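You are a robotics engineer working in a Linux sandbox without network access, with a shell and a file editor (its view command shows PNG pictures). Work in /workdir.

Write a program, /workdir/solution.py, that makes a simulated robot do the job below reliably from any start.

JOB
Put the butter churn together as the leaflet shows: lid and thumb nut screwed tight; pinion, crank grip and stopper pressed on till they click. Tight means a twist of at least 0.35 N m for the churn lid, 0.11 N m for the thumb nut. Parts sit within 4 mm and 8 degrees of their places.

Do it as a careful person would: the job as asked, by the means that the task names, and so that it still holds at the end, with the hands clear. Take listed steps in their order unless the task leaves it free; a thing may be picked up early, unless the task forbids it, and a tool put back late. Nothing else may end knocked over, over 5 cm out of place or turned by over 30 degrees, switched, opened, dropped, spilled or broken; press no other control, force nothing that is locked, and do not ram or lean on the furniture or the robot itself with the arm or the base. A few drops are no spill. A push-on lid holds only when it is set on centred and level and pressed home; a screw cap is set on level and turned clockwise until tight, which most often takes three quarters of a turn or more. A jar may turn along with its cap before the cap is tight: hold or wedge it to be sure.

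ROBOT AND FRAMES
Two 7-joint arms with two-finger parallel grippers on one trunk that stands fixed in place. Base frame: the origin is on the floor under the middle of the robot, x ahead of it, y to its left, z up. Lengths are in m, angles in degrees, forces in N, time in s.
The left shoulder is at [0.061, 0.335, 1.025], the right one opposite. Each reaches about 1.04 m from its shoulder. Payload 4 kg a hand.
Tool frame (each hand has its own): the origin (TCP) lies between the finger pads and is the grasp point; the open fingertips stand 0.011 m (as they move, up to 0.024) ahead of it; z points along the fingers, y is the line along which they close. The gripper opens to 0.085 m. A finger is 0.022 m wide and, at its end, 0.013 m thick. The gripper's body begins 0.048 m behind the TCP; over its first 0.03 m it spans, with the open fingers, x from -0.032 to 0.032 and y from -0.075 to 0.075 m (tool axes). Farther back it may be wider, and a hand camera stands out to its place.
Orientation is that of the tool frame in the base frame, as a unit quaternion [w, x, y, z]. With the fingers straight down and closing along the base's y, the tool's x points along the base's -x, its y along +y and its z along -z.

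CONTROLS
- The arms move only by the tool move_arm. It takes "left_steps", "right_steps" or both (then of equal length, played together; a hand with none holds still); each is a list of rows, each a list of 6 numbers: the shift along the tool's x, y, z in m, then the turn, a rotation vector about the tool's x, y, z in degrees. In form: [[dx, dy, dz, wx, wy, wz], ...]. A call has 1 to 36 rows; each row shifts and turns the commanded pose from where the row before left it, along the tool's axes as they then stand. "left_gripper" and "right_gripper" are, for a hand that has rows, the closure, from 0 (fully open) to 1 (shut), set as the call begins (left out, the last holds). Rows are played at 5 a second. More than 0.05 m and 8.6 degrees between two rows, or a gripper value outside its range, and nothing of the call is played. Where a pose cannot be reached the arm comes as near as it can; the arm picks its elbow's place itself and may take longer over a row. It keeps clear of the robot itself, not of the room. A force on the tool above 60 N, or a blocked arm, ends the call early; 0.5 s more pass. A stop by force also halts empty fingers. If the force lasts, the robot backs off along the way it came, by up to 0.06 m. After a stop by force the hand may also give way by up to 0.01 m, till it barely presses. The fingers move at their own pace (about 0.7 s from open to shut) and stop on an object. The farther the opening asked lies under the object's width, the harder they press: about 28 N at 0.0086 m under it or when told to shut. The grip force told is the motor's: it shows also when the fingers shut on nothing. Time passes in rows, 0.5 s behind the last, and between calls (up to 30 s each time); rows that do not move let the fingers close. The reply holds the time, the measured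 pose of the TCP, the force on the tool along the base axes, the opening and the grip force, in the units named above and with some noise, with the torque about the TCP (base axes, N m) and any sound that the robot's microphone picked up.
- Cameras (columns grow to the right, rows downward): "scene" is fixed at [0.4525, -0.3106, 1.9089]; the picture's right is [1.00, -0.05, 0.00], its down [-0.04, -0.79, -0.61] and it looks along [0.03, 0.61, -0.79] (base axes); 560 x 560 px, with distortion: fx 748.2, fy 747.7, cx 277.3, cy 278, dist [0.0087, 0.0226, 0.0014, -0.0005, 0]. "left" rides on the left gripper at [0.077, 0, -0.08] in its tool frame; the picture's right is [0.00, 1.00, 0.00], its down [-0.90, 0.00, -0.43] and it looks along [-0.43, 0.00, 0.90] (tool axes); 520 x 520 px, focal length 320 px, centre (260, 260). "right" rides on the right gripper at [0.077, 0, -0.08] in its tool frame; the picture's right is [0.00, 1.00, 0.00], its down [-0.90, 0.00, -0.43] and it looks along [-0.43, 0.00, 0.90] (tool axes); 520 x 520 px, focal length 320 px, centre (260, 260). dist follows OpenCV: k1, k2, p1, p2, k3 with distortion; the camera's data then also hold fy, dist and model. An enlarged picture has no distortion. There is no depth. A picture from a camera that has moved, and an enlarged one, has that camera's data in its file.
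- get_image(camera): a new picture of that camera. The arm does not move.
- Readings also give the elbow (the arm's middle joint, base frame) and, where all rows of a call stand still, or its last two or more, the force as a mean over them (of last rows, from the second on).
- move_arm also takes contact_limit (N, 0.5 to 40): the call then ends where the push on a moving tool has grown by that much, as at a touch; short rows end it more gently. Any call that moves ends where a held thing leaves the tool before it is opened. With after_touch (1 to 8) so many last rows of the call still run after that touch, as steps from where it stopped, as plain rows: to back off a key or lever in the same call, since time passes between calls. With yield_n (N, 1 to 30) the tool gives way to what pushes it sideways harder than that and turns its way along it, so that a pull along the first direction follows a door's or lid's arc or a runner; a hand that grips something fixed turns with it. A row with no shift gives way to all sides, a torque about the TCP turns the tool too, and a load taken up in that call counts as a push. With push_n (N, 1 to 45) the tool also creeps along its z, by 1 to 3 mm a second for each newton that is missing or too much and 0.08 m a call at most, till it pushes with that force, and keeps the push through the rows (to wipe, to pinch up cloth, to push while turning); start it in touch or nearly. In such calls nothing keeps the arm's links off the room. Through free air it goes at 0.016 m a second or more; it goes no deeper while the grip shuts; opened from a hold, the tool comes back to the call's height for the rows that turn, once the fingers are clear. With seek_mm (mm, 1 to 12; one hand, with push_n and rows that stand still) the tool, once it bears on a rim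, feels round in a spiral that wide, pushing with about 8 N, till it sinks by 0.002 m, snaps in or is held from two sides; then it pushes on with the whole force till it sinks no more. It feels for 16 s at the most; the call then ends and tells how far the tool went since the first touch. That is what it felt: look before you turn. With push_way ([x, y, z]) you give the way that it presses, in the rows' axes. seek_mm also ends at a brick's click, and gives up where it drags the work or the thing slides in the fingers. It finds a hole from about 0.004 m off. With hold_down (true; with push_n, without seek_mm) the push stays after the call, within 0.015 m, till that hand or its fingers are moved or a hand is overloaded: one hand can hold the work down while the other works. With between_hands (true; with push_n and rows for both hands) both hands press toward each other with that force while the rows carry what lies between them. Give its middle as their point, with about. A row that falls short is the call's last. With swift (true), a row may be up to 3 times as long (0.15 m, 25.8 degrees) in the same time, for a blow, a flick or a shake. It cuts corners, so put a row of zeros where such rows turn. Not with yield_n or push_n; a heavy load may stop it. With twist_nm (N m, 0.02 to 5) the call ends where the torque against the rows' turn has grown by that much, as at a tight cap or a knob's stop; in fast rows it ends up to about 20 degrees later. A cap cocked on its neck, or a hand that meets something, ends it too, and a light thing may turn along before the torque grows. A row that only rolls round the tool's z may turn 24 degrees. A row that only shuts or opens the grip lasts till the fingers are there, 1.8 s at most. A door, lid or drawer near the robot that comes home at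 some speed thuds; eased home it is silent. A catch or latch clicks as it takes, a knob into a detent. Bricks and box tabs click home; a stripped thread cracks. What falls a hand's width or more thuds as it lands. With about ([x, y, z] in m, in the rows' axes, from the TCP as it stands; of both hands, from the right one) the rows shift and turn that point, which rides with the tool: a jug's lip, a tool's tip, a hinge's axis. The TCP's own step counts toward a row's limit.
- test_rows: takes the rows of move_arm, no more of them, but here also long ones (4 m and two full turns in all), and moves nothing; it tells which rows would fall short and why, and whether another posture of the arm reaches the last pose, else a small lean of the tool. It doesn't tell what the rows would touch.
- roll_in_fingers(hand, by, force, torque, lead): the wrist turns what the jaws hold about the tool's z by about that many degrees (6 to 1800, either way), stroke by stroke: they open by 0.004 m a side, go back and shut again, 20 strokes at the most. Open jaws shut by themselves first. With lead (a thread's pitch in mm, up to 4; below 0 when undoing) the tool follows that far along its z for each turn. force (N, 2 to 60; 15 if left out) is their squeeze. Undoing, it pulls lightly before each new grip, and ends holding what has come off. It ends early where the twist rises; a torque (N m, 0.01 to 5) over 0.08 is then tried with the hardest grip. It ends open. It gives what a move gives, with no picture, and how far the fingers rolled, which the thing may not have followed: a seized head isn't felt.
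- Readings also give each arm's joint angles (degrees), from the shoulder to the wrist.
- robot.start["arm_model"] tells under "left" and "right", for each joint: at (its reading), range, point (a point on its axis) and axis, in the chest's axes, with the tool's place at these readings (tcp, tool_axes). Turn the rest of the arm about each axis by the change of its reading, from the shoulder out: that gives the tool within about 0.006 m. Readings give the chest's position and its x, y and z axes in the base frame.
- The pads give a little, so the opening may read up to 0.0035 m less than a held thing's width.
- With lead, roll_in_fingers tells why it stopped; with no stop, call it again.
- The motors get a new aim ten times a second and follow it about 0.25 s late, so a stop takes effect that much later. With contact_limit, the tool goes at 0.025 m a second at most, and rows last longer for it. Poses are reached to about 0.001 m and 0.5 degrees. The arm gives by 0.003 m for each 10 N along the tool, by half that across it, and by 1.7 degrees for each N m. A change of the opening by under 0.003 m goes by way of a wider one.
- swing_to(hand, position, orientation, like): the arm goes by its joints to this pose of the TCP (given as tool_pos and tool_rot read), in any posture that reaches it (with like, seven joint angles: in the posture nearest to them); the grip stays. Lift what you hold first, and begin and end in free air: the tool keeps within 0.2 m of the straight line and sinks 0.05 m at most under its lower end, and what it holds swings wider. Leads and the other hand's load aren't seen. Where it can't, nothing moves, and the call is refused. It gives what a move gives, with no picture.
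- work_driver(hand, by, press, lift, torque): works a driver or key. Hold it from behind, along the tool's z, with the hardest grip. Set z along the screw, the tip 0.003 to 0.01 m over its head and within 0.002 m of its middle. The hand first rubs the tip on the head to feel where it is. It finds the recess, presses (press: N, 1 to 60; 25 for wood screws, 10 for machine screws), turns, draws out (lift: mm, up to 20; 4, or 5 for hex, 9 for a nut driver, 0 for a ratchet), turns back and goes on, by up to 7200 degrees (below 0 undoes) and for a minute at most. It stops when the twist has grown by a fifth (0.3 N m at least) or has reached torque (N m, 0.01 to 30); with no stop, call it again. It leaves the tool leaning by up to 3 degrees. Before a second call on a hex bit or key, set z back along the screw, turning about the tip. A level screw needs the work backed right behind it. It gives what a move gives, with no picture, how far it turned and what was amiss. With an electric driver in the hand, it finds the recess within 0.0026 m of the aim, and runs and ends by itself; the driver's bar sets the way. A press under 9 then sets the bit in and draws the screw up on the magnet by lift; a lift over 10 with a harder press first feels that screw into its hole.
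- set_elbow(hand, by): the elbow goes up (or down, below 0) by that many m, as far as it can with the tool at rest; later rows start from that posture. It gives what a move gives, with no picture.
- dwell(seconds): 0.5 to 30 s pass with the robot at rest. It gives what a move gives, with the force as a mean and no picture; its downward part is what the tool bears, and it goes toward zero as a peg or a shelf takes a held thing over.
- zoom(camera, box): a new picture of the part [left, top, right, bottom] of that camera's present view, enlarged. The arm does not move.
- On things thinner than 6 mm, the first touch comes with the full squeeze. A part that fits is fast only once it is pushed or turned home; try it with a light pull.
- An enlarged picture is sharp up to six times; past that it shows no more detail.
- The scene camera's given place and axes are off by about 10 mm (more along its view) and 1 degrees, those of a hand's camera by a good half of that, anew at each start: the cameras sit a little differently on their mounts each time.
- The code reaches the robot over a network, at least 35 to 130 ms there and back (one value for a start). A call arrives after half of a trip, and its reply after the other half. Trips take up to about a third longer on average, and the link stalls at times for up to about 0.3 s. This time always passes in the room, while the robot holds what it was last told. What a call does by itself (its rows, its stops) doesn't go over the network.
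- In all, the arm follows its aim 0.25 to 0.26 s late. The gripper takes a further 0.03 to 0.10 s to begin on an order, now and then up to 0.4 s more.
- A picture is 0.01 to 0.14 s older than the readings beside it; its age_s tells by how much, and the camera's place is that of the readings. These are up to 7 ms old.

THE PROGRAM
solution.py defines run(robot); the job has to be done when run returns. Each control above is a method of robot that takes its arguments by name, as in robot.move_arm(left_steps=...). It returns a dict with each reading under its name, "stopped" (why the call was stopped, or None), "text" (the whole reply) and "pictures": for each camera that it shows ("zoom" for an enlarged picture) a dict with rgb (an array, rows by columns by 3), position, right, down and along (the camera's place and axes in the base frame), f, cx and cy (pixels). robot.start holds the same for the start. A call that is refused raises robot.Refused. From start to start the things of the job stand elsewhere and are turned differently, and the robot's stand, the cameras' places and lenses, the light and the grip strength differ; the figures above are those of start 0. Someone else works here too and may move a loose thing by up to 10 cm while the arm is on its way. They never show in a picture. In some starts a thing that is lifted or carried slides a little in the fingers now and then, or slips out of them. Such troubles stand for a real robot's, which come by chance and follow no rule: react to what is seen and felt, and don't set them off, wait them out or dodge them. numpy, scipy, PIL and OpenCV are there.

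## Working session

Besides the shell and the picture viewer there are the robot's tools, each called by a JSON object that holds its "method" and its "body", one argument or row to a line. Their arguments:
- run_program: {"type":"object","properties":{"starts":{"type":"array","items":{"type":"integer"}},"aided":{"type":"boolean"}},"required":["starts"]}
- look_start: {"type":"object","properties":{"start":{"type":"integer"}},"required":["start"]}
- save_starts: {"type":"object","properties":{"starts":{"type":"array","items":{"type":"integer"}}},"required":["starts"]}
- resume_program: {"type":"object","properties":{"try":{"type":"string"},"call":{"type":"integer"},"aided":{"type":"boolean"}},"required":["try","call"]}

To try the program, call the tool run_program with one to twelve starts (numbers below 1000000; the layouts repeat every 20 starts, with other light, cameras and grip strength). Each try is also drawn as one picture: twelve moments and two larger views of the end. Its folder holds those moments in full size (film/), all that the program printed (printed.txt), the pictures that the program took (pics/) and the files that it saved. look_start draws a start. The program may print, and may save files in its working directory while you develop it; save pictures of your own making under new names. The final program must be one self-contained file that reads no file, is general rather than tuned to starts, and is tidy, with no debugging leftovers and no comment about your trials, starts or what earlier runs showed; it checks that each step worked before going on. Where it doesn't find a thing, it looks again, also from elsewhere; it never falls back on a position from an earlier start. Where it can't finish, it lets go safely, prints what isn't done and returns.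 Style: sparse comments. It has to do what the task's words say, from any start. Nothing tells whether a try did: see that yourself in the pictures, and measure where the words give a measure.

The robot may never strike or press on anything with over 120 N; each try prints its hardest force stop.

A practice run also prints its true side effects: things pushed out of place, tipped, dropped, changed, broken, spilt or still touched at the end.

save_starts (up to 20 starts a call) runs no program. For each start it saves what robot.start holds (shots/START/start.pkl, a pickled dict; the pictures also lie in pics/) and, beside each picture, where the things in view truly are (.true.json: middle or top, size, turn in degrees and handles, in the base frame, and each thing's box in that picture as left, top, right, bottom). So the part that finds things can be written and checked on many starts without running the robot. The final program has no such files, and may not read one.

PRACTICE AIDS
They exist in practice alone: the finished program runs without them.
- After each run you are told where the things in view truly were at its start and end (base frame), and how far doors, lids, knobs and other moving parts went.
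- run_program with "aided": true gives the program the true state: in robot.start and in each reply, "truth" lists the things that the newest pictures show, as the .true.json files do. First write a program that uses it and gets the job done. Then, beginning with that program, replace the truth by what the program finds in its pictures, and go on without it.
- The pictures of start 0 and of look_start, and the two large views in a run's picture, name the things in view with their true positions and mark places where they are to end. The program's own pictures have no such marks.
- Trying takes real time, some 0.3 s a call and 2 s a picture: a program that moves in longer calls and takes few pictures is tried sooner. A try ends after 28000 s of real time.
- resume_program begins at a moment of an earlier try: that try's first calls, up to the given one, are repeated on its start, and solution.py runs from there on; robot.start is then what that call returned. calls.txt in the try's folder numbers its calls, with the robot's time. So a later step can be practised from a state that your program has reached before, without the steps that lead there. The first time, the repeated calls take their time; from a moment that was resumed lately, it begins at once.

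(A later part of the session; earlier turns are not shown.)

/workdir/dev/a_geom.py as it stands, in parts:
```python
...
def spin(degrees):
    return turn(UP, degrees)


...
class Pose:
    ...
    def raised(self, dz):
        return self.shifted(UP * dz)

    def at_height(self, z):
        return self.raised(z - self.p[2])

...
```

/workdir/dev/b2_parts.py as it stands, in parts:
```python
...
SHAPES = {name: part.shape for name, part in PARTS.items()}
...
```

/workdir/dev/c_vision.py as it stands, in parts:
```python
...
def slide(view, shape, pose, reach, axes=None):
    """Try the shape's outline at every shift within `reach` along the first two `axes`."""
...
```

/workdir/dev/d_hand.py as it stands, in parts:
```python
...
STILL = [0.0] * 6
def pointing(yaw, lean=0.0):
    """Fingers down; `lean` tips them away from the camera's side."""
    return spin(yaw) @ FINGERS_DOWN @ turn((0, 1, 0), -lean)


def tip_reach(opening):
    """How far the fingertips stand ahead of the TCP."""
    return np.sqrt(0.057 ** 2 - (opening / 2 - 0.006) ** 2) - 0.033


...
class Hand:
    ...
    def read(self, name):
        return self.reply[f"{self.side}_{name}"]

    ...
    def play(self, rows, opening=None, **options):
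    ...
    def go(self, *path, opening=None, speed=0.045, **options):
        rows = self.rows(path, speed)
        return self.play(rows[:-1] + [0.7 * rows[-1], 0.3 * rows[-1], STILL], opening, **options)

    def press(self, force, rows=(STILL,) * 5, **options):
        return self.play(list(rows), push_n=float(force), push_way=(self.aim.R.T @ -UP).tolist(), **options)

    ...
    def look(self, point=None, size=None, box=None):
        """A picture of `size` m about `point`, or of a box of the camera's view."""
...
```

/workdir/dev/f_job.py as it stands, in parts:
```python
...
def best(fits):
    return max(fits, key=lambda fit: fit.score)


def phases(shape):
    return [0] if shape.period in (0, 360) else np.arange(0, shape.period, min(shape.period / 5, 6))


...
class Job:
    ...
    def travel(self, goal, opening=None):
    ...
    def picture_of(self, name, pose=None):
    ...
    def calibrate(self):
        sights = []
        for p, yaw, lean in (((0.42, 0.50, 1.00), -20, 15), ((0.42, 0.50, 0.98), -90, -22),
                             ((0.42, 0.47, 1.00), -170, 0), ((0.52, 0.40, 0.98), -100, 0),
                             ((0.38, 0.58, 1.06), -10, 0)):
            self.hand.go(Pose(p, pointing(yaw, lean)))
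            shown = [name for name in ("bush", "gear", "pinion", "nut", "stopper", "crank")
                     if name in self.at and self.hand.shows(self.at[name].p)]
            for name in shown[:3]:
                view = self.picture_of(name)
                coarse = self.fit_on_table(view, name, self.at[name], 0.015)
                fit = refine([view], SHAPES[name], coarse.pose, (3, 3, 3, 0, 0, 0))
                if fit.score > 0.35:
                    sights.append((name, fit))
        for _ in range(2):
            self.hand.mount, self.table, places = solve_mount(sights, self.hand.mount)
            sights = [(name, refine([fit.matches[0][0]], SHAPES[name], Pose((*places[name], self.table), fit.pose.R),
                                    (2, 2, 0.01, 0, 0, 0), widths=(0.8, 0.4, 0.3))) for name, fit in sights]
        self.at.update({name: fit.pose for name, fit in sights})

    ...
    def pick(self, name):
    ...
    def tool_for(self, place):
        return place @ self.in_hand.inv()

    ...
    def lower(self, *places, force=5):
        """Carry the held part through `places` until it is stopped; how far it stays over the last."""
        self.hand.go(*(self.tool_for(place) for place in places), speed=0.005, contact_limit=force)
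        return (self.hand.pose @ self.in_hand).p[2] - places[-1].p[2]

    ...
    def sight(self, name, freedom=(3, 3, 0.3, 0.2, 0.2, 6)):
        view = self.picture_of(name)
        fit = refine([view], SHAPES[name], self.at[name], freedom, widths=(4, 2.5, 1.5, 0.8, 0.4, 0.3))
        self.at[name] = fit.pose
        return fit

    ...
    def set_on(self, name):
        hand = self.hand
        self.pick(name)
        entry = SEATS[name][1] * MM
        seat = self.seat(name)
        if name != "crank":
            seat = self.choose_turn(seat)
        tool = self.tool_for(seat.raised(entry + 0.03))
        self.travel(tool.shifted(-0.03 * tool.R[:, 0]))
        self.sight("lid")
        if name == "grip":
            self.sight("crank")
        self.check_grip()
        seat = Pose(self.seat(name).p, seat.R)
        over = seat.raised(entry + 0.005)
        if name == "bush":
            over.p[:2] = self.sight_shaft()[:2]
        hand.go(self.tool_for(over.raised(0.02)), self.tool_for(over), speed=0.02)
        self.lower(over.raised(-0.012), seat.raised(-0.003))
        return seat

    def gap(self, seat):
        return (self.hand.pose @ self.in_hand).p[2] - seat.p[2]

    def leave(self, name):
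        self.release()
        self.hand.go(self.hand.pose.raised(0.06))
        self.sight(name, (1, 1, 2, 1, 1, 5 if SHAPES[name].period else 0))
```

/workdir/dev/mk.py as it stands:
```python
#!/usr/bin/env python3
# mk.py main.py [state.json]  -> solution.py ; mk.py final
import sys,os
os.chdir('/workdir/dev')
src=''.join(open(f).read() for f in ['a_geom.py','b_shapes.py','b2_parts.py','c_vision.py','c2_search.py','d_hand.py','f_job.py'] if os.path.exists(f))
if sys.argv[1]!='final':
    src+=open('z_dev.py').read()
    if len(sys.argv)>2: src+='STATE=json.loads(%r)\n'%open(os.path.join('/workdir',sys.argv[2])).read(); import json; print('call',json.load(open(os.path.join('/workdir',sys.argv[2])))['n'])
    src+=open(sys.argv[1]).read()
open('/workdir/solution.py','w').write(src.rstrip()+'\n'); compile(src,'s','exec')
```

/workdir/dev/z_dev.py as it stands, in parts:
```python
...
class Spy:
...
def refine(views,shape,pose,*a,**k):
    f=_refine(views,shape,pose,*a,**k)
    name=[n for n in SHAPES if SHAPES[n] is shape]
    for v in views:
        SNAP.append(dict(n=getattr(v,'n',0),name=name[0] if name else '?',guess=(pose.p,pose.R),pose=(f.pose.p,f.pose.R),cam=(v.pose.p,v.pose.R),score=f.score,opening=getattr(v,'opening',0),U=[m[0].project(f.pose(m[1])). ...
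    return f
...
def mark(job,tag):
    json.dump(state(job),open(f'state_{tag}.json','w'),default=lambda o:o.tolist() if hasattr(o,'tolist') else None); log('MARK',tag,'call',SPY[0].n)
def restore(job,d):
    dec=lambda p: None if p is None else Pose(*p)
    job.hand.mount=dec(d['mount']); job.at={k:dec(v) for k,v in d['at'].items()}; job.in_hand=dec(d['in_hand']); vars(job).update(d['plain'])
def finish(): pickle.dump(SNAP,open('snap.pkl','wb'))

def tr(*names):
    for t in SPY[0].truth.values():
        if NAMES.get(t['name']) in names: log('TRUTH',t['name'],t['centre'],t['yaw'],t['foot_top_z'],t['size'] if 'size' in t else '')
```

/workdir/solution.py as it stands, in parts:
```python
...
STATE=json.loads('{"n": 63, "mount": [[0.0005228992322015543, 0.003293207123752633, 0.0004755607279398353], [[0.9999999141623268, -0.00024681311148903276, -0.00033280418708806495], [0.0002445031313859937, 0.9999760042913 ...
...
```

```bash
cd /workdir && cat runs/014_start2/log.txt | cut -c1-220
```

```text
#64 t90.1 move_arm {steps: 12, push_n: 12.0, twist_nm: 0.4} (545.9,472.1,898.8 yaw 117.9 tilt 0.3) F [-3.6, -2.9, 10.9] Tz 0.07 w 0.0298 q7 66.3
#65 t92.1 move_arm {steps: 1, gripper: 0.471} (545.9,472.0,898.8 yaw 117.9 tilt 0.3) F [0.8, -0.2, 0.3] Tz -0.01 w 0.0456 q7 66.3
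#66 t93.5 move_arm {steps: 4} (545.3,474.2,971.9 yaw 117.9 tilt 0.3) F [0.7, -0.6, 0.1] Tz -0.02 w 0.0456 q7 68.5
#67 t96.6 move_arm {steps: 8} (545.7,474.4,971.7 yaw -61.8 tilt 0.4) F [0.2, -0.6, 0.2] Tz -0.01 w 0.0456 q7 -63.7
#68 t97.9 move_arm {steps: 4} (546.4,472.4,913.6 yaw -62.7 tilt 0.4) F [-0.1, -0.5, 0.1] Tz -0.04 w 0.0456 q7 -60.0
#69 t99.4 move_arm {steps: 4, contact_limit: 8} (546.7,472.2,898.4 yaw -62.7 tilt 0.4) F [-0.3, -0.5, 0.3] Tz -0.01 w 0.0456 q7 -59.3
#70 t100.6 move_arm {steps: 1, gripper: 1.0} (546.2,471.8,898.6 yaw -62.5 tilt 0.5) F [-2.4, -1.1, 0.2] Tz 0.05 w 0.0298 q7 -59.5
#71 t105.4 move_arm {steps: 11, push_n: 20.0, twist_nm: 0.4} (545.1,474.2,893.8 yaw 133.2 tilt 0.1) F [-7.7, -1.4, 19.4] Tz 0.21 w 0.0298 q7 80.6
#72 t107.2 move_arm {steps: 6, push_n: 25.0} (545.5,474.4,893.7 yaw 129.1 tilt 0.0) F [-8.2, 0.8, 25.5] Tz 0.27 w 0.0298 q7 83.9
#73 t109.0 move_arm {steps: 6, push_n: 25.0} (545.8,474.5,893.7 yaw 124.3 tilt 0.0) F [-8.3, 0.0, 25.5] Tz 0.34 w 0.0298 q7 87.9
#74 t110.7 move_arm {steps: 6, push_n: 25.0} (546.2,474.5,893.7 yaw 120.2 tilt 0.3) F [-6.9, -0.3, 24.8] Tz 0.35 w 0.0298 q7 91.6
#75 t112.5 move_arm {steps: 6, push_n: 25.0} (546.8,474.0,893.7 yaw 115.3 tilt 0.0) F [-5.1, -1.4, 24.5] Tz 0.2 w 0.0298 q7 95.3
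#76 t114.2 move_arm {steps: 6, push_n: 25.0} (547.0,472.9,893.8 yaw 110.8 tilt 0.1) F [-5.8, -2.2, 26.2] Tz 0.34 w 0.0292 q7 99.0
#77 t116.0 move_arm {steps: 6, push_n: 25.0} (547.0,472.9,893.7 yaw 106.8 tilt 0.1) F [-4.9, -2.2, 24.9] Tz 0.54 w 0.0285 q7 102.3
#78 t117.8 move_arm {steps: 1, gripper: 0.471} (547.1,472.9,893.7 yaw 106.8 tilt 0.0) F [0.3, 0.1, 0.3] Tz 0.0 w 0.045 q7 102.0
#79 t119.2 move_arm {steps: 4} (547.1,472.2,959.0 yaw 105.8 tilt 0.0) F [0.2, -0.6, 0.2] Tz 0.0 w 0.045 q7 100.7
TRUTH churn jar [0.535, 0.498, 0.802] -64.0 [0.74, 0.865] [0.165, 0.112, 0.125]
TRUTH churn lid [0.547, 0.474, 0.896] -59.0 [0.853, 0.938] [0.102, 0.102, 0.085]
MARK lid call 80
#81 t128.1 move_arm {steps: 36, gripper: 0.426} (375.0,424.0,837.1 yaw -20.4 tilt 0.4) F [0.3, 0.4, 1.5] Tz 0.02 w 0.0492 q7 -85.1
#82 t128.8 move_arm {steps: 1, gripper: 0.426} (375.1,423.8,837.3 yaw -20.4 tilt 0.3) F [-0.7, -0.1, 0.1] Tz 0.0 w 0.0492 q7 -85.0
#84 t130.3 move_arm {steps: 3} (375.4,424.1,796.6 yaw -20.4 tilt 0.3) F [-1.0, 0.4, -0.3] Tz 0.05 w 0.0492 q7 -79.1
#85 t132.0 move_arm {steps: 5, contact_limit: 8} (375.2,424.4,776.7 yaw -20.0 tilt 0.1) F [0.3, 0.8, -1.0] Tz 0.01 w 0.0492 q7 -75.9
#86 t133.1 move_arm {steps: 1, gripper: 1.0} (375.2,424.4,776.8 yaw -20.0 tilt 0.1) F [0.9, 0.7, -0.3] Tz -0.04 w 0.0266 q7 -75.9
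#87 t134.5 move_arm {steps: 4} (375.9,424.7,807.1 yaw -20.0 tilt 0.1) F [0.3, -0.3, -0.9] Tz 0.0 w 0.0266 q7 -81.0
#89 t137.9 move_arm {steps: 13} (564.8,451.7,979.0 yaw -50.1 tilt 0.5) F [0.5, 0.3, -0.1] Tz 0.03 w 0.0266 q7 -85.0
#93 t140.5 move_arm {steps: 6} (547.3,476.2,953.9 yaw -50.1 tilt 0.2) F [0.3, -0.3, -0.1] Tz -0.03 w 0.0266 q7 -79.9
#94 t143.5 move_arm {steps: 12, contact_limit: 5} (546.0,474.7,909.9 yaw -50.2 tilt 0.1) F [1.1, -2.5, 1.4] Tz -0.02 w 0.0266 q7 -77.5
#95 t145.0 move_arm {steps: 5, push_n: 10.0} (546.0,474.8,909.9 yaw -50.2 tilt 0.1) F [-1.0, -3.0, 9.6] Tz -0.01 w 0.0266 q7 -77.4
#96 t146.4 move_arm {steps: 1, gripper: 0.544} (545.9,474.8,909.8 yaw -50.2 tilt 0.1) F [-0.8, 0.7, -0.3] Tz 0.01 w 0.039 q7 -77.4
#97 t147.8 move_arm {steps: 4} (546.4,475.3,966.5 yaw -50.2 tilt 0.3) F [0.4, 0.9, -0.3] Tz -0.02 w 0.039 q7 -80.8
TRUTH churn dasher [0.547, 0.474, 0.828] 8.0 [0.747, 0.909] [0.062, 0.062, 0.162]
TRUTH shaft bush [0.546, 0.474, 0.883] 39.0 [0.873, 0.893] [0.027, 0.026, 0.02]
MARK bush call 98
#99 t151.9 move_arm {steps: 12, gripper: 0.521} (350.7,525.8,833.2 yaw -10.1 tilt 0.1) F [0.5, -0.6, 1.1] Tz 0.03 w 0.0411 q7 -80.3
#101 t153.7 move_arm {steps: 3} (352.1,525.3,792.8 yaw -10.2 tilt 0.1) F [0.1, 0.0, -0.8] Tz -0.03 w 0.0411 q7 -75.3
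#102 t155.3 move_arm {steps: 4, contact_limit: 8} (352.0,525.7,772.4 yaw -10.2 tilt 0.1) F [0.0, -0.1, -0.7] Tz 0.02 w 0.0411 q7 -71.9
#103 t156.4 move_arm {steps: 1, gripper: 1.0} (352.0,525.7,772.6 yaw -10.2 tilt 0.1) F [-0.6, -0.9, 0.3] Tz 0.01 w 0.0187 q7 -71.9
#104 t157.8 move_arm {steps: 4} (352.8,525.1,802.1 yaw -10.2 tilt 0.1) F [0.3, 0.1, -0.4] Tz -0.01 w 0.0187 q7 -76.5
#106 t161.5 move_arm {steps: 14} (564.7,452.9,975.2 yaw -52.6 tilt 0.3) F [0.7, -0.2, 0.6] Tz -0.01 w 0.0187 q7 -82.5
#109 t163.9 move_arm {steps: 6} (546.8,475.3,950.4 yaw -52.6 tilt 0.3) F [-0.1, 0.1, 0.6] Tz 0.03 w 0.0187 q7 -78.0
#110 t166.1 move_arm {steps: 8, contact_limit: 5} (546.9,475.3,926.8 yaw -52.5 tilt 0.5) F [-1.6, -1.8, 2.9] Tz 0.04 w 0.0187 q7 -76.9 heard: snap
MARK pinion_on call 110
#111 t167.6 move_arm {steps: 5, push_n: 6.0} (546.9,475.3,926.8 yaw -52.5 tilt 0.5) F [-1.1, -1.5, 4.7] Tz 0.0 w 0.0187 q7 -76.9
#112 t169.2 move_arm {steps: 5, push_n: 10.0} (547.0,475.3,926.8 yaw -52.5 tilt 0.5) F [-1.6, -0.7, 8.8] Tz -0.03 w 0.0187 q7 -76.8
#113 t170.8 move_arm {steps: 5, push_n: 14.0} (547.3,475.3,926.7 yaw -52.6 tilt 0.6) F [-1.1, -1.5, 13.2] Tz 0.01 w 0.0187 q7 -76.8
#114 t172.3 move_arm {steps: 5, push_n: 18.0} (547.1,475.9,925.3 yaw -52.6 tilt 0.7) F [-1.8, -2.0, 15.9] Tz -0.02 w 0.0187 q7 -76.5
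#115 t173.9 move_arm {steps: 5, push_n: 22.0} (547.5,475.9,919.3 yaw -52.6 tilt 0.7) F [-3.4, -2.0, 15.8] Tz -0.01 w 0.0187 q7 -76.4
#116 t175.4 move_arm {steps: 5, push_n: 26.0} (547.4,475.6,917.3 yaw -52.6 tilt 0.7) F [-4.5, -3.2, 25.2] Tz -0.01 w 0.0187 q7 -76.3
#117 t177.0 move_arm {steps: 5, push_n: 30.0} (547.3,475.6,917.3 yaw -52.6 tilt 0.8) F [-3.7, -4.6, 28.9] Tz -0.02 w 0.0187 q7 -76.2
#118 t178.6 move_arm {steps: 5, push_n: 35.0} (547.3,475.7,917.2 yaw -52.6 tilt 0.8) F [-4.4, -4.7, 34.9] Tz 0.02 w 0.0187 q7 -76.1
#119 t180.2 move_arm {steps: 5, push_n: 40.0} (547.4,475.8,917.2 yaw -52.6 tilt 1.0) F [-5.2, -5.3, 40.0] Tz -0.06 w 0.0187 q7 -76.0
#120 t182.0 move_arm {steps: 1, gripper: 0.639} (547.2,475.7,917.2 yaw -52.6 tilt 0.8) F [-0.2, -0.2, -0.2] Tz -0.02 w 0.0313 q7 -76.2
#121 t183.3 move_arm {steps: 4} (547.0,475.8,956.4 yaw -52.3 tilt 0.3) F [0.4, 0.2, -0.1] Tz -0.01 w 0.0313 q7 -79.1
TRUTH pinion gear [0.547, 0.474, 0.904] 0.0 [0.894, 0.914] [0.019, 0.019, 0.02]
MARK pinion call 122
#123 t188.0 move_arm {steps: 15, gripper: 0.482} (303.4,640.7,836.1 yaw 10.3 tilt 0.3) F [0.7, -0.1, -0.1] Tz -0.02 w 0.0441 q7 -85.8
#125 t189.8 move_arm {steps: 3} (303.4,640.8,795.2 yaw 10.3 tilt 0.3) F [-0.3, -0.3, 0.6] Tz -0.01 w 0.0441 q7 -81.9
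#126 t191.5 move_arm {steps: 5, contact_limit: 8} (304.4,640.4,775.6 yaw 10.3 tilt 0.3) F [1.4, -1.0, 0.3] Tz -0.01 w 0.0441 q7 -80.0
#127 t192.7 move_arm {steps: 1, gripper: 1.0} (304.5,640.4,775.8 yaw 10.3 tilt 0.3) F [-0.6, -0.6, 0.4] Tz -0.01 w 0.0211 q7 -80.0
#128 t194.1 move_arm {steps: 4} (303.8,640.4,806.3 yaw 10.3 tilt 0.3) F [-0.1, 1.1, -0.1] Tz -0.01 w 0.0211 q7 -83.3
#130 t198.2 move_arm {steps: 16} (581.4,420.3,1004.8 yaw -44.5 tilt 0.3) F [0.1, -0.3, -0.6] Tz 0.01 w 0.0211 q7 -95.9
#133 t200.4 move_arm {steps: 5} (563.4,445.1,981.0 yaw -44.4 tilt 0.3) F [-0.2, -0.3, -1.3] Tz -0.05 w 0.0211 q7 -91.2
#134 t201.8 move_arm {steps: 13, contact_limit: 5} (563.0,444.0,973.8 yaw -44.4 tilt 0.3) F [0.5, -0.4, 0.3] Tz -0.04 w 0.0211 q7 -91.0 stopped in row 4 (left hand): the force on the tool changed by as much as was asked;
#135 t203.3 move_arm {steps: 5, push_n: 8.0} (562.9,442.9,965.8 yaw -44.4 tilt 0.3) F [2.2, -0.8, 0.3] Tz -0.02 w 0.0211 q7 -90.6
#136 t204.3 move_arm {steps: 1, gripper: 0.6} (562.4,444.0,966.1 yaw -44.4 tilt 0.2) F [-0.3, 0.0, -0.5] Tz -0.01 w 0.0343 q7 -90.5
#137 t205.7 move_arm {steps: 4} (562.8,443.9,1027.2 yaw -44.4 tilt 0.3) F [0.5, 0.8, 0.6] Tz -0.03 w 0.0343 q7 -93.9
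TRUTH drive gear [0.564, 0.443, 0.906] -8.0 [0.894, 0.918] [0.05, 0.05, 0.025]
MARK gear call 138
#139 t208.8 move_arm {steps: 11, gripper: 0.576} (521.4,317.1,825.5 yaw -17.7 tilt 0.2) F [0.7, -0.4, 0.6] Tz 0.01 w 0.0365 q7 -115.4
#141 t210.3 move_arm {steps: 3} (521.7,318.2,785.7 yaw -17.7 tilt 0.2) F [0.1, -0.2, -0.2] Tz 0.02 w 0.0365 q7 -112.8
#142 t212.0 move_arm {steps: 4, contact_limit: 8} (522.4,318.0,766.2 yaw -17.7 tilt 0.2) F [0.3, 0.1, -0.6] Tz 0.02 w 0.0365 q7 -111.6
#143 t213.1 move_arm {steps: 1, gripper: 1.0} (522.5,317.9,766.5 yaw -17.2 tilt 0.1) F [0.5, -0.1, -0.2] Tz 0.01 w 0.0143 q7 -112.0
#144 t214.5 move_arm {steps: 4} (522.8,318.8,796.6 yaw -17.1 tilt 0.1) F [-0.4, -0.1, -0.4] Tz -0.01 w 0.0143 q7 -113.8
#146 t218.1 move_arm {steps: 14} (587.5,395.3,996.3 yaw -61.8 tilt 0.4) F [0.2, 0.7, -0.1] Tz -0.01 w 0.0143 q7 -83.4
#149 t220.5 move_arm {steps: 6} (574.8,422.1,971.3 yaw -61.8 tilt 0.4) F [-0.3, 0.3, -0.2] Tz 0.02 w 0.0143 q7 -78.4
#150 t221.9 move_arm {steps: 8, contact_limit: 5} (575.0,421.6,963.0 yaw -61.8 tilt 0.4) F [0.5, -0.7, 0.4] Tz 0.03 w 0.0143 q7 -78.2 stopped in row 5 (left hand): the force on the tool changed by as much as was asked; t
#151 t223.5 move_arm {steps: 5, push_n: 6.0} (575.6,420.9,955.9 yaw -61.8 tilt 0.3) F [1.3, -2.2, 1.1] Tz 0.01 w 0.0143 q7 -77.9
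#152 t224.5 move_arm {steps: 1, gripper: 0.694} (574.9,421.7,955.5 yaw -61.8 tilt 0.3) F [0.6, 0.1, -0.2] Tz 0.01 w 0.026 q7 -77.8
#153 t225.8 move_arm {steps: 4} (574.3,421.2,1015.6 yaw -61.8 tilt 0.2) F [0.0, 0.8, 0.5] Tz -0.02 w 0.026 q7 -81.0
TRUTH churn crank [0.579, 0.415, 0.932] -61.0 [0.912, 0.953] [0.082, 0.022, 0.032]
MARK crank call 154
#155 t234.1 move_arm {steps: 32, gripper: 0.415} (603.5,350.5,834.5 yaw 110.1 tilt 24.1) F [0.4, -0.4, 0.7] Tz 0.04 w 0.05 q7 63.9
#157 t235.8 move_arm {steps: 3} (602.9,350.2,795.3 yaw 110.1 tilt 24.1) F [-0.1, 0.2, 0.9] Tz 0.0 w 0.05 q7 62.6
#158 t237.4 move_arm {steps: 5, contact_limit: 8} (602.8,350.0,774.8 yaw 110.1 tilt 24.1) F [0.6, -0.2, 0.1] Tz -0.01 w 0.05 q7 62.0
#159 t238.6 move_arm {steps: 1, gripper: 1.0} (602.9,349.6,775.2 yaw 109.7 tilt 24.0) F [-0.9, 0.3, 0.4] Tz 0.0 w 0.0272 q7 62.1
#160 t240.0 move_arm {steps: 4} (602.3,349.4,805.4 yaw 109.8 tilt 24.1) F [-0.4, 0.8, -0.6] Tz -0.03 w 0.0272 q7 62.7
#162 t243.7 move_arm {steps: 36} (596.5,370.9,1013.3 yaw 164.6 tilt 23.6) F [-0.2, 0.4, 0.8] Tz -0.02 w 0.0272 q7 23.2 left hand out of reach, approached as far as the arm can: row 13 (row 13: joint 6 at its end (1 is at
#163 t244.6 move_arm {steps: 2} (596.6,370.6,1013.1 yaw 164.5 tilt 23.6) F [-0.3, -1.1, 0.2] Tz -0.01 w 0.0272 q7 23.3
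#166 t250.9 move_arm {steps: 25} (560.7,446.1,980.7 yaw -29.5 tilt 24.7) F [-0.1, 1.0, 0.0] Tz -0.01 w 0.0272 q7 -101.6
#167 t252.3 move_arm {steps: 6, contact_limit: 5} (559.3,445.8,973.0 yaw -27.9 tilt 24.6) F [-1.0, -2.8, 1.1] Tz 0.02 w 0.0272 q7 -102.2 stopped in row 4 (left hand): the force on the tool changed by as much as was asked
#168 t253.8 move_arm {steps: 5, push_n: 6.0} (559.6,445.9,972.9 yaw -27.5 tilt 24.9) F [-0.2, -4.1, 4.8] Tz -0.01 w 0.0272 q7 -102.2
MARK nut_on call 168
```

```bash
cd /workdir
echo "trace(Job,'pick','check_grip','fit_on_table','lower','sight_shaft','release','travel','sight','set_on','gap','leave','screw_lid')" >> dev/z_dev.py; dev/ov.py 014 80,90,91,92,98,107,108,131,132,147,164,165
```

```text
(no output)
```

View /workdir/v/a.png

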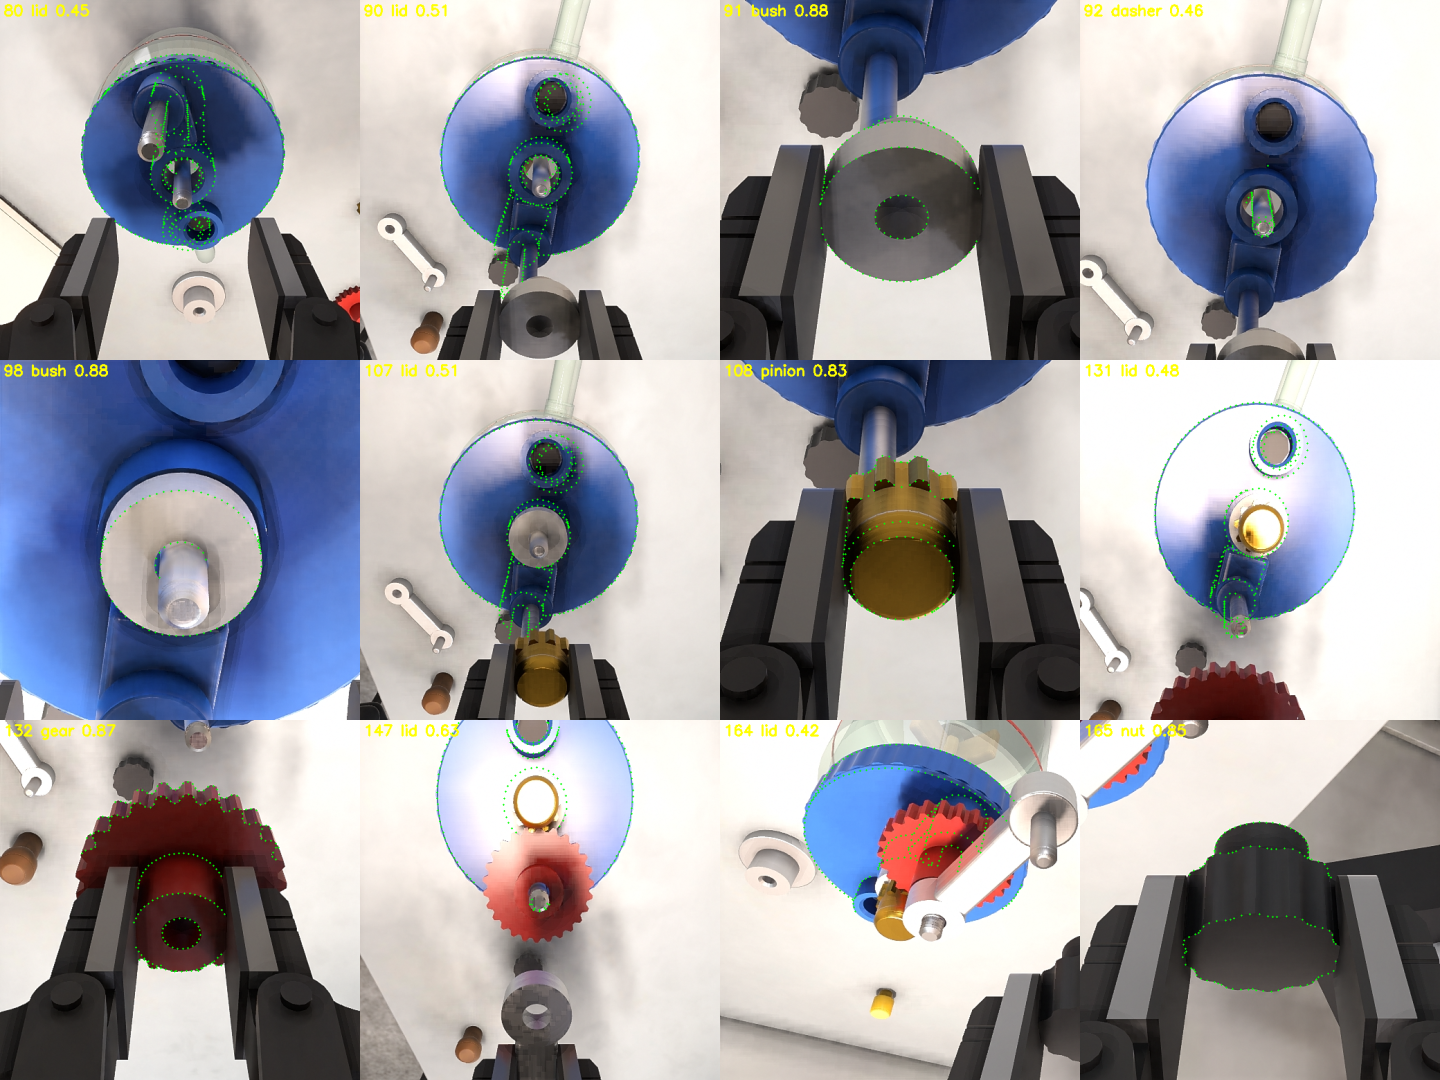

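```bash
cd /workdir && python3 - <<'E'
s=open('dev/f_job.py').read()
s=s.replace('''        view = self.picture_of(name)
        fit = refine([view], SHAPES[name], self.at[name], freedom, widths=(4, 2.5, 1.5, 0.8, 0.4, 0.3))
''','''        view = self.picture_of(name)
        turns = np.arange(-21, 22, 3) if SHAPES[name].period == 360 else phases(SHAPES[name])
        coarse = best(slide(view, SHAPES[name], self.at[name] @ Pose(R=spin(a)), 0.005) for a in turns)
        fit = refine([view], SHAPES[name], coarse.pose, freedom)
''')
open('dev/f_job.py','w').write(s)
E
cat > dev/e8.py <<'E'
def run(robot):
    robot=Spy(robot,STATE['n']); job=Job(robot); restore(job,STATE); hand=job.hand
    try:
        job.sight('lid',(3,3,2,0.2,0.2,6)); job.sight('gear');job.sight('crank');tr('lid','crank','gear')
        seat=job.set_on('nut'); hand.press(6); job.gap(seat); job.leave('nut'); tr('nut'); mark(job,'nut_on')
        R=pointing(job.at['lid'].yaw+20)
        g=Pose([*seat.p[:2],job.at['nut'].p[2]+0.011+tip_reach(0.0277)],R)
        job.travel(g.raised(0.04),0.042); job.sight('nut',(1,1,3,1,1,5)); tr('nut')
        hand.go(g,speed=0.01,contact_limit=8); hand.play([STILL],opening=0); mark(job,'nut_grip')
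        for k in range(6):
            hand.press(6,[[0,0,0,0,0,10]]*4,twist_nm=0.15)
            if hand.read('wrist_torque')[2]>0.12: break
        hand.look(box=(130,200,390,460)); tr('nut','crank','jar')
    finally: finish()
E
dev/mk.py e8.py runs/014_start2/state_crank.json
```

```text
call 154
```

{"method": "resume_program", "body": {
  "try": "runs/014_start2",
  "call": 154,
  "aided": true
}}

```text
start 2: the program ran to its end; ended at 273 s after 30 calls; force stops 0; side effects: churn nut is still touched; picture: runs/015_start2/film.png
truly, at the start (base frame, m): churn jar middle [0.533, 0.497, 0.802], turned -62.0 degrees; churn dasher middle [0.475, 0.668, 0.829], turned 35.0 degrees; shaft bush middle [0.375, 0.423, 0.75], turned 69.0 degrees; drive gear middle [0.305, 0.639, 0.752], turned 49.0 degrees; churn crank middle [0.527, 0.314, 0.756], turned -18.0 degrees; churn lid middle [0.735, 0.368, 0.782], turned -18.0 degrees; pinion gear middle [0.352, 0.524, 0.75], turned 44.0 degrees; thumb nut middle [0.601, 0.357, 0.751], turned 57.0 degrees; crank grip middle [0.585, 0.256, 0.762], turned 69.0 degrees; stopper middle [0.275, 0.698, 0.754], turned 52.0 degrees; dasher block middle [0.475, 0.668, 0.754], turned 35.0 degrees
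truly, at the end (base frame, m): churn jar middle [0.541, 0.497, 0.803], turned -69.0 degrees; churn dasher middle [0.551, 0.472, 0.829], turned 2.0 degrees; shaft bush middle [0.551, 0.474, 0.884], turned 33.0 degrees; drive gear middle [0.566, 0.442, 0.907], turned -17.0 degrees; churn crank middle [0.581, 0.414, 0.935], turned -61.0 degrees; churn lid middle [0.551, 0.473, 0.896], turned -64.0 degrees; pinion gear middle [0.551, 0.474, 0.905], turned -5.0 degrees; thumb nut middle [0.567, 0.442, 0.949], turned -32.0 degrees; crank grip middle [0.585, 0.256, 0.762], turned 69.0 degrees; stopper middle [0.275, 0.698, 0.754], turned 52.0 degrees; dasher block middle [0.475, 0.669, 0.754], turned 35.0 degrees; churn leaflet middle [0.826, 0.624, 0.873], turned -35.0 degrees
```

```bash
cd /workdir && cat runs/015_start2/log.txt | cut -c1-220
```

```text
> sight lid [3,3,2,0.2000,0.2000,6]
< sight Fit(546.2,475.1,855.3 yaw -59.7 tilt 0.1) s=0.64 
> sight gear
< sight Fit(563.3,447.5,928.0 yaw -6.1 tilt 0.2) s=0.32 
> sight crank
< sight Fit(562.0,447.7,927.3 yaw -57.6 tilt 0.1) s=0.52 
TRUTH drive gear [0.564, 0.442, 0.906] -13.0 [0.894, 0.918] [0.05, 0.05, 0.025]
TRUTH churn crank [0.581, 0.416, 0.938] -58.0 [0.917, 0.959] [0.082, 0.022, 0.032]
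TRUTH churn lid [0.546, 0.473, 0.896] -60.0 [0.853, 0.938] [0.102, 0.102, 0.085]
> set_on nut
 > pick nut
  > travel (607.2,351.5,835.1 yaw -50.0 tilt 156.0) 0.0497
   #158 t235.8 move_arm {steps: 29, gripper: 0.415} (607.6,350.1,835.1 yaw 130.0 tilt 24.0) F [-0.3, -0.3, 0.1] Tz 0.0 w 0.0501 q7 50.8
  > fit_on_table nut (601.0,358.8,740.0 yaw 57.2 tilt 0.0)
  < fit_on_table Fit(600.1,358.7,740.1 yaw 57.3 tilt 0.0) s=0.86 
  #160 t237.5 move_arm {steps: 3} (606.4,350.5,795.4 yaw 130.0 tilt 24.1) F [-0.4, 0.6, -0.5] Tz -0.01 w 0.0501 q7 49.9
  #161 t239.2 move_arm {steps: 5, contact_limit: 8} (605.8,350.5,775.3 yaw 130.0 tilt 24.0) F [0.0, 0.5, -0.7] Tz 0.01 w 0.0501 q7 50.1
  #162 t240.3 move_arm {steps: 1, gripper: 1.0} (606.0,350.5,775.4 yaw 130.1 tilt 24.1) F [-0.5, -0.2, 2.5] Tz -0.01 w 0.0269 q7 50.0
  #163 t241.7 move_arm {steps: 4} (605.2,350.2,804.8 yaw 130.0 tilt 24.0) F [-0.1, 0.9, -0.9] Tz -0.02 w 0.0269 q7 50.4
  > check_grip
  < check_grip Fit(598.8,358.1,769.5 yaw 56.8 tilt 0.1) s=0.88 in_hand (-6.6,0.4,-36.4 yaw -74.7 tilt 24.0)
 > travel (568.6,425.3,1018.4 yaw 103.6 tilt 156.0)
  #165 t244.8 move_arm {steps: 29} (598.0,366.3,1016.1 yaw 162.9 tilt 23.3) F [-0.2, 0.4, 0.3] Tz 0.01 w 0.0269 q7 25.3 left hand out of reach, approached as far as the arm can: row 10 (row 10: joint 6 at its end (1 is a
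 > sight lid
 < sight Fit(547.1,473.7,855.3 yaw -62.3 tilt 0.1) s=0.40 
 > check_grip
 < check_grip Fit(589.7,369.5,980.8 yaw 89.6 tilt 0.7) s=0.88 in_hand (-6.7,0.4,-36.3 yaw -74.7 tilt 24.0)
 #168 t247.2 move_arm {steps: 19} (596.7,371.7,1016.4 yaw 170.9 tilt 22.5) F [-0.6, 0.3, -0.7] Tz -0.02 w 0.0269 q7 15.8 left hand out of reach, approached as far as the arm can: row 2 (row 2: joint 6 at its end (1 is at
 > lower (563.9,441.4,933.3 yaw -149.7 tilt 0.1) (563.9,441.4,930.8 yaw -149.7 tilt 0.1)
  #169 t252.0 move_arm {steps: 23, contact_limit: 5} (563.3,446.3,973.0 yaw -80.0 tilt 24.2) F [1.3, 0.1, -0.3] Tz 0.03 w 0.0269 q7 -56.9 stopped in row 21 (left hand): the force on the tool changed by as much as was ask
 < lower 0.0063 
< set_on (563.9,441.4,933.8 yaw -149.7 tilt 0.1) 
#170 t253.6 move_arm {steps: 5, push_n: 6.0} (563.4,446.1,972.9 yaw -80.0 tilt 24.3) F [-1.0, 0.9, 6.4] Tz 0.03 w 0.0269 q7 -56.9
> gap (563.9,441.4,933.8 yaw -149.7 tilt 0.1)
< gap 0.0032 
> leave nut
 > release
  #171 t254.9 move_arm {steps: 1, gripper: 0.533} (563.4,446.1,972.9 yaw -80.0 tilt 24.3) F [0.0, 1.0, -0.1] Tz -0.02 w 0.0395 q7 -57.0
 #172 t256.3 move_arm {steps: 4} (563.9,446.8,1029.9 yaw -79.9 tilt 24.1) F [-0.6, -0.9, 0.6] Tz 0.03 w 0.0395 q7 -61.4
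 > sight nut [1,1,2,1,1,5]
 < sight Fit(565.6,439.0,937.5 yaw -153.1 tilt 0.6) s=0.84 
TRUTH thumb nut [0.565, 0.438, 0.949] -153.0 [0.938, 0.96] [0.028, 0.028, 0.022]
MARK nut_on call 173
> travel (563.9,441.4,1012.0 yaw 137.7 tilt 180.0) 0.0420
 #174 t259.2 move_arm {steps: 10, gripper: 0.506} (563.9,442.1,1011.5 yaw -42.5 tilt 0.2) F [0.1, -0.2, -0.2] Tz -0.01 w 0.0425 q7 -109.1
> sight nut [1,1,3,1,1,5]
< sight Fit(565.2,440.0,937.9 yaw -153.2 tilt 0.5) s=0.90 
TRUTH thumb nut [0.565, 0.438, 0.949] -153.0 [0.938, 0.96] [0.028, 0.028, 0.022]
#176 t262.1 move_arm {steps: 6, contact_limit: 8} (564.1,441.4,970.4 yaw -42.5 tilt 0.2) F [0.6, -0.1, 1.0] Tz -0.02 w 0.0425 q7 -107.9
#177 t263.3 move_arm {steps: 1, gripper: 1.0} (564.0,440.8,970.8 yaw -42.5 tilt 0.3) F [-1.4, -2.0, 0.5] Tz 0.02 w 0.0272 q7 -107.9
MARK nut_grip call 177
#178 t264.9 move_arm {steps: 4, push_n: 6.0, twist_nm: 0.15} (565.8,441.4,970.3 yaw -82.3 tilt 0.2) F [1.3, -2.7, 5.4] Tz 0.01 w 0.0272 q7 -72.6
#179 t266.6 move_arm {steps: 4, push_n: 6.0, twist_nm: 0.15} (566.7,440.6,970.3 yaw -122.6 tilt 0.1) F [3.0, -2.7, 5.1] Tz 0.02 w 0.0272 q7 -37.0
#180 t268.2 move_arm {steps: 4, push_n: 6.0, twist_nm: 0.15} (566.4,439.4,970.4 yaw -162.5 tilt 0.4) F [2.7, -4.6, 7.0] Tz 0.04 w 0.0272 q7 -1.3
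#181 t269.8 move_arm {steps: 4, push_n: 6.0, twist_nm: 0.15} (566.4,438.5,971.0 yaw 157.6 tilt 0.5) F [1.5, -5.2, 6.3] Tz 0.02 w 0.0272 q7 34.3
#182 t271.4 move_arm {steps: 4, push_n: 6.0, twist_nm: 0.15} (566.8,438.2,970.9 yaw 117.5 tilt 0.4) F [1.1, -5.5, 8.2] Tz 0.02 w 0.0272 q7 70.2
#183 t273.0 move_arm {steps: 4, push_n: 6.0, twist_nm: 0.15} (566.1,439.0,971.0 yaw 77.4 tilt 0.2) F [0.0, -5.4, 5.1] Tz -0.01 w 0.0272 q7 105.7
TRUTH churn jar [0.541, 0.497, 0.803] -69.0 [0.739, 0.867] [0.165, 0.112, 0.125]
TRUTH churn crank [0.581, 0.414, 0.935] -61.0 [0.915, 0.955] [0.082, 0.022, 0.032]
TRUTH thumb nut [0.567, 0.442, 0.949] -32.0 [0.938, 0.96] [0.028, 0.028, 0.022]
```

```bash
cd /workdir && python3 - <<'E'
s=open('dev/f_job.py').read()
s=s.replace('''        self.lower(over.raised(-0.012), seat.raised(-0.003))
        return seat
''','''        if name == "bush":
            self.lower(over.raised(-0.012))
        for _ in range(4):
            if self.lower(seat.raised(-0.002), force=6) < 0.003:
                break
            before = self.gap(seat)
            hand.press(8)
            if self.gap(seat) > before - 0.001:
                break
        return seat
''')
s=s.replace('''        self.sight("lid")
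''','''        self.at["lid"] = self.at["lid"].at_height(self.table + 0.113)
        self.sight("lid", (3, 3, 0.05, 0.05, 0.05, 6))
''')
open('dev/f_job.py','w').write(s)
E
cat > dev/e8.py <<'E'
def run(robot):
    robot=Spy(robot,STATE['n']); job=Job(robot); restore(job,STATE); hand=job.hand
    try:
        seat=job.set_on('gear'); hand.press(6); job.gap(seat); job.leave('gear'); tr('gear','lid'); mark(job,'gear')
        job.pick('nut'); job.travel(job.tool_for(Pose((0.47,0.42,0.76),job.at['nut'].R))); job.lower(Pose((0.47,0.42,0.737),job.at['nut'].R)); job.leave('nut')
        seat=job.set_on('crank'); hand.press(6); job.gap(seat); job.leave('crank'); tr('crank'); mark(job,'crank')
        seat=job.set_on('nut'); hand.press(6); job.gap(seat); hand.look(box=(130,200,390,460)); tr('nut','crank','jar'); mark(job,'nut_on')
        for k in range(6):
            hand.press(6,[[0,0,0,0,0,10]]*4,twist_nm=0.15)
            if hand.read('wrist_torque')[2]>0.12: break
        hand.look(box=(130,200,390,460)); tr('nut','crank','jar')
    finally: finish()
E
dev/mk.py e8.py runs/014_start2/state_pinion.json
```

```text
call 122
```

{"method": "resume_program", "body": {
  "try": "runs/014_start2",
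  "call": 122,
  "aided": true
}}

```text
start 2: the program ran to its end; ended at 281 s after 67 calls; force stops 1, the hardest at 91 N; side effects: churn lid is still touched; picture: runs/016_start2/film.png
truly, at the start (base frame, m): churn jar middle [0.533, 0.497, 0.802], turned -62.0 degrees; churn dasher middle [0.475, 0.668, 0.829], turned 35.0 degrees; shaft bush middle [0.375, 0.423, 0.75], turned 69.0 degrees; drive gear middle [0.305, 0.639, 0.752], turned 49.0 degrees; churn crank middle [0.527, 0.314, 0.756], turned -18.0 degrees; churn lid middle [0.735, 0.368, 0.782], turned -18.0 degrees; pinion gear middle [0.352, 0.524, 0.75], turned 44.0 degrees; thumb nut middle [0.601, 0.357, 0.751], turned 57.0 degrees; crank grip middle [0.585, 0.256, 0.762], turned 69.0 degrees; stopper middle [0.275, 0.698, 0.754], turned 52.0 degrees; dasher block middle [0.475, 0.668, 0.754], turned 35.0 degrees
truly, at the end (base frame, m): churn jar middle [0.535, 0.499, 0.802], turned -64.0 degrees; churn dasher middle [0.547, 0.474, 0.828], turned 8.0 degrees; shaft bush middle [0.547, 0.475, 0.883], turned 37.0 degrees; drive gear middle [0.566, 0.444, 0.906], turned -7.0 degrees; churn crank middle [0.582, 0.418, 0.932], turned -58.0 degrees; churn lid middle [0.547, 0.475, 0.896], turned -59.0 degrees; pinion gear middle [0.547, 0.474, 0.904], turned 0.0 degrees; thumb nut middle [0.489, 0.437, 0.753], turned 139.0 degrees; crank grip middle [0.585, 0.256, 0.762], turned 69.0 degrees; stopper middle [0.275, 0.698, 0.754], turned 52.0 degrees; dasher block middle [0.475, 0.669, 0.754], turned 35.0 degrees; churn leaflet middle [0.826, 0.624, 0.873], turned -35.0 degrees
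```

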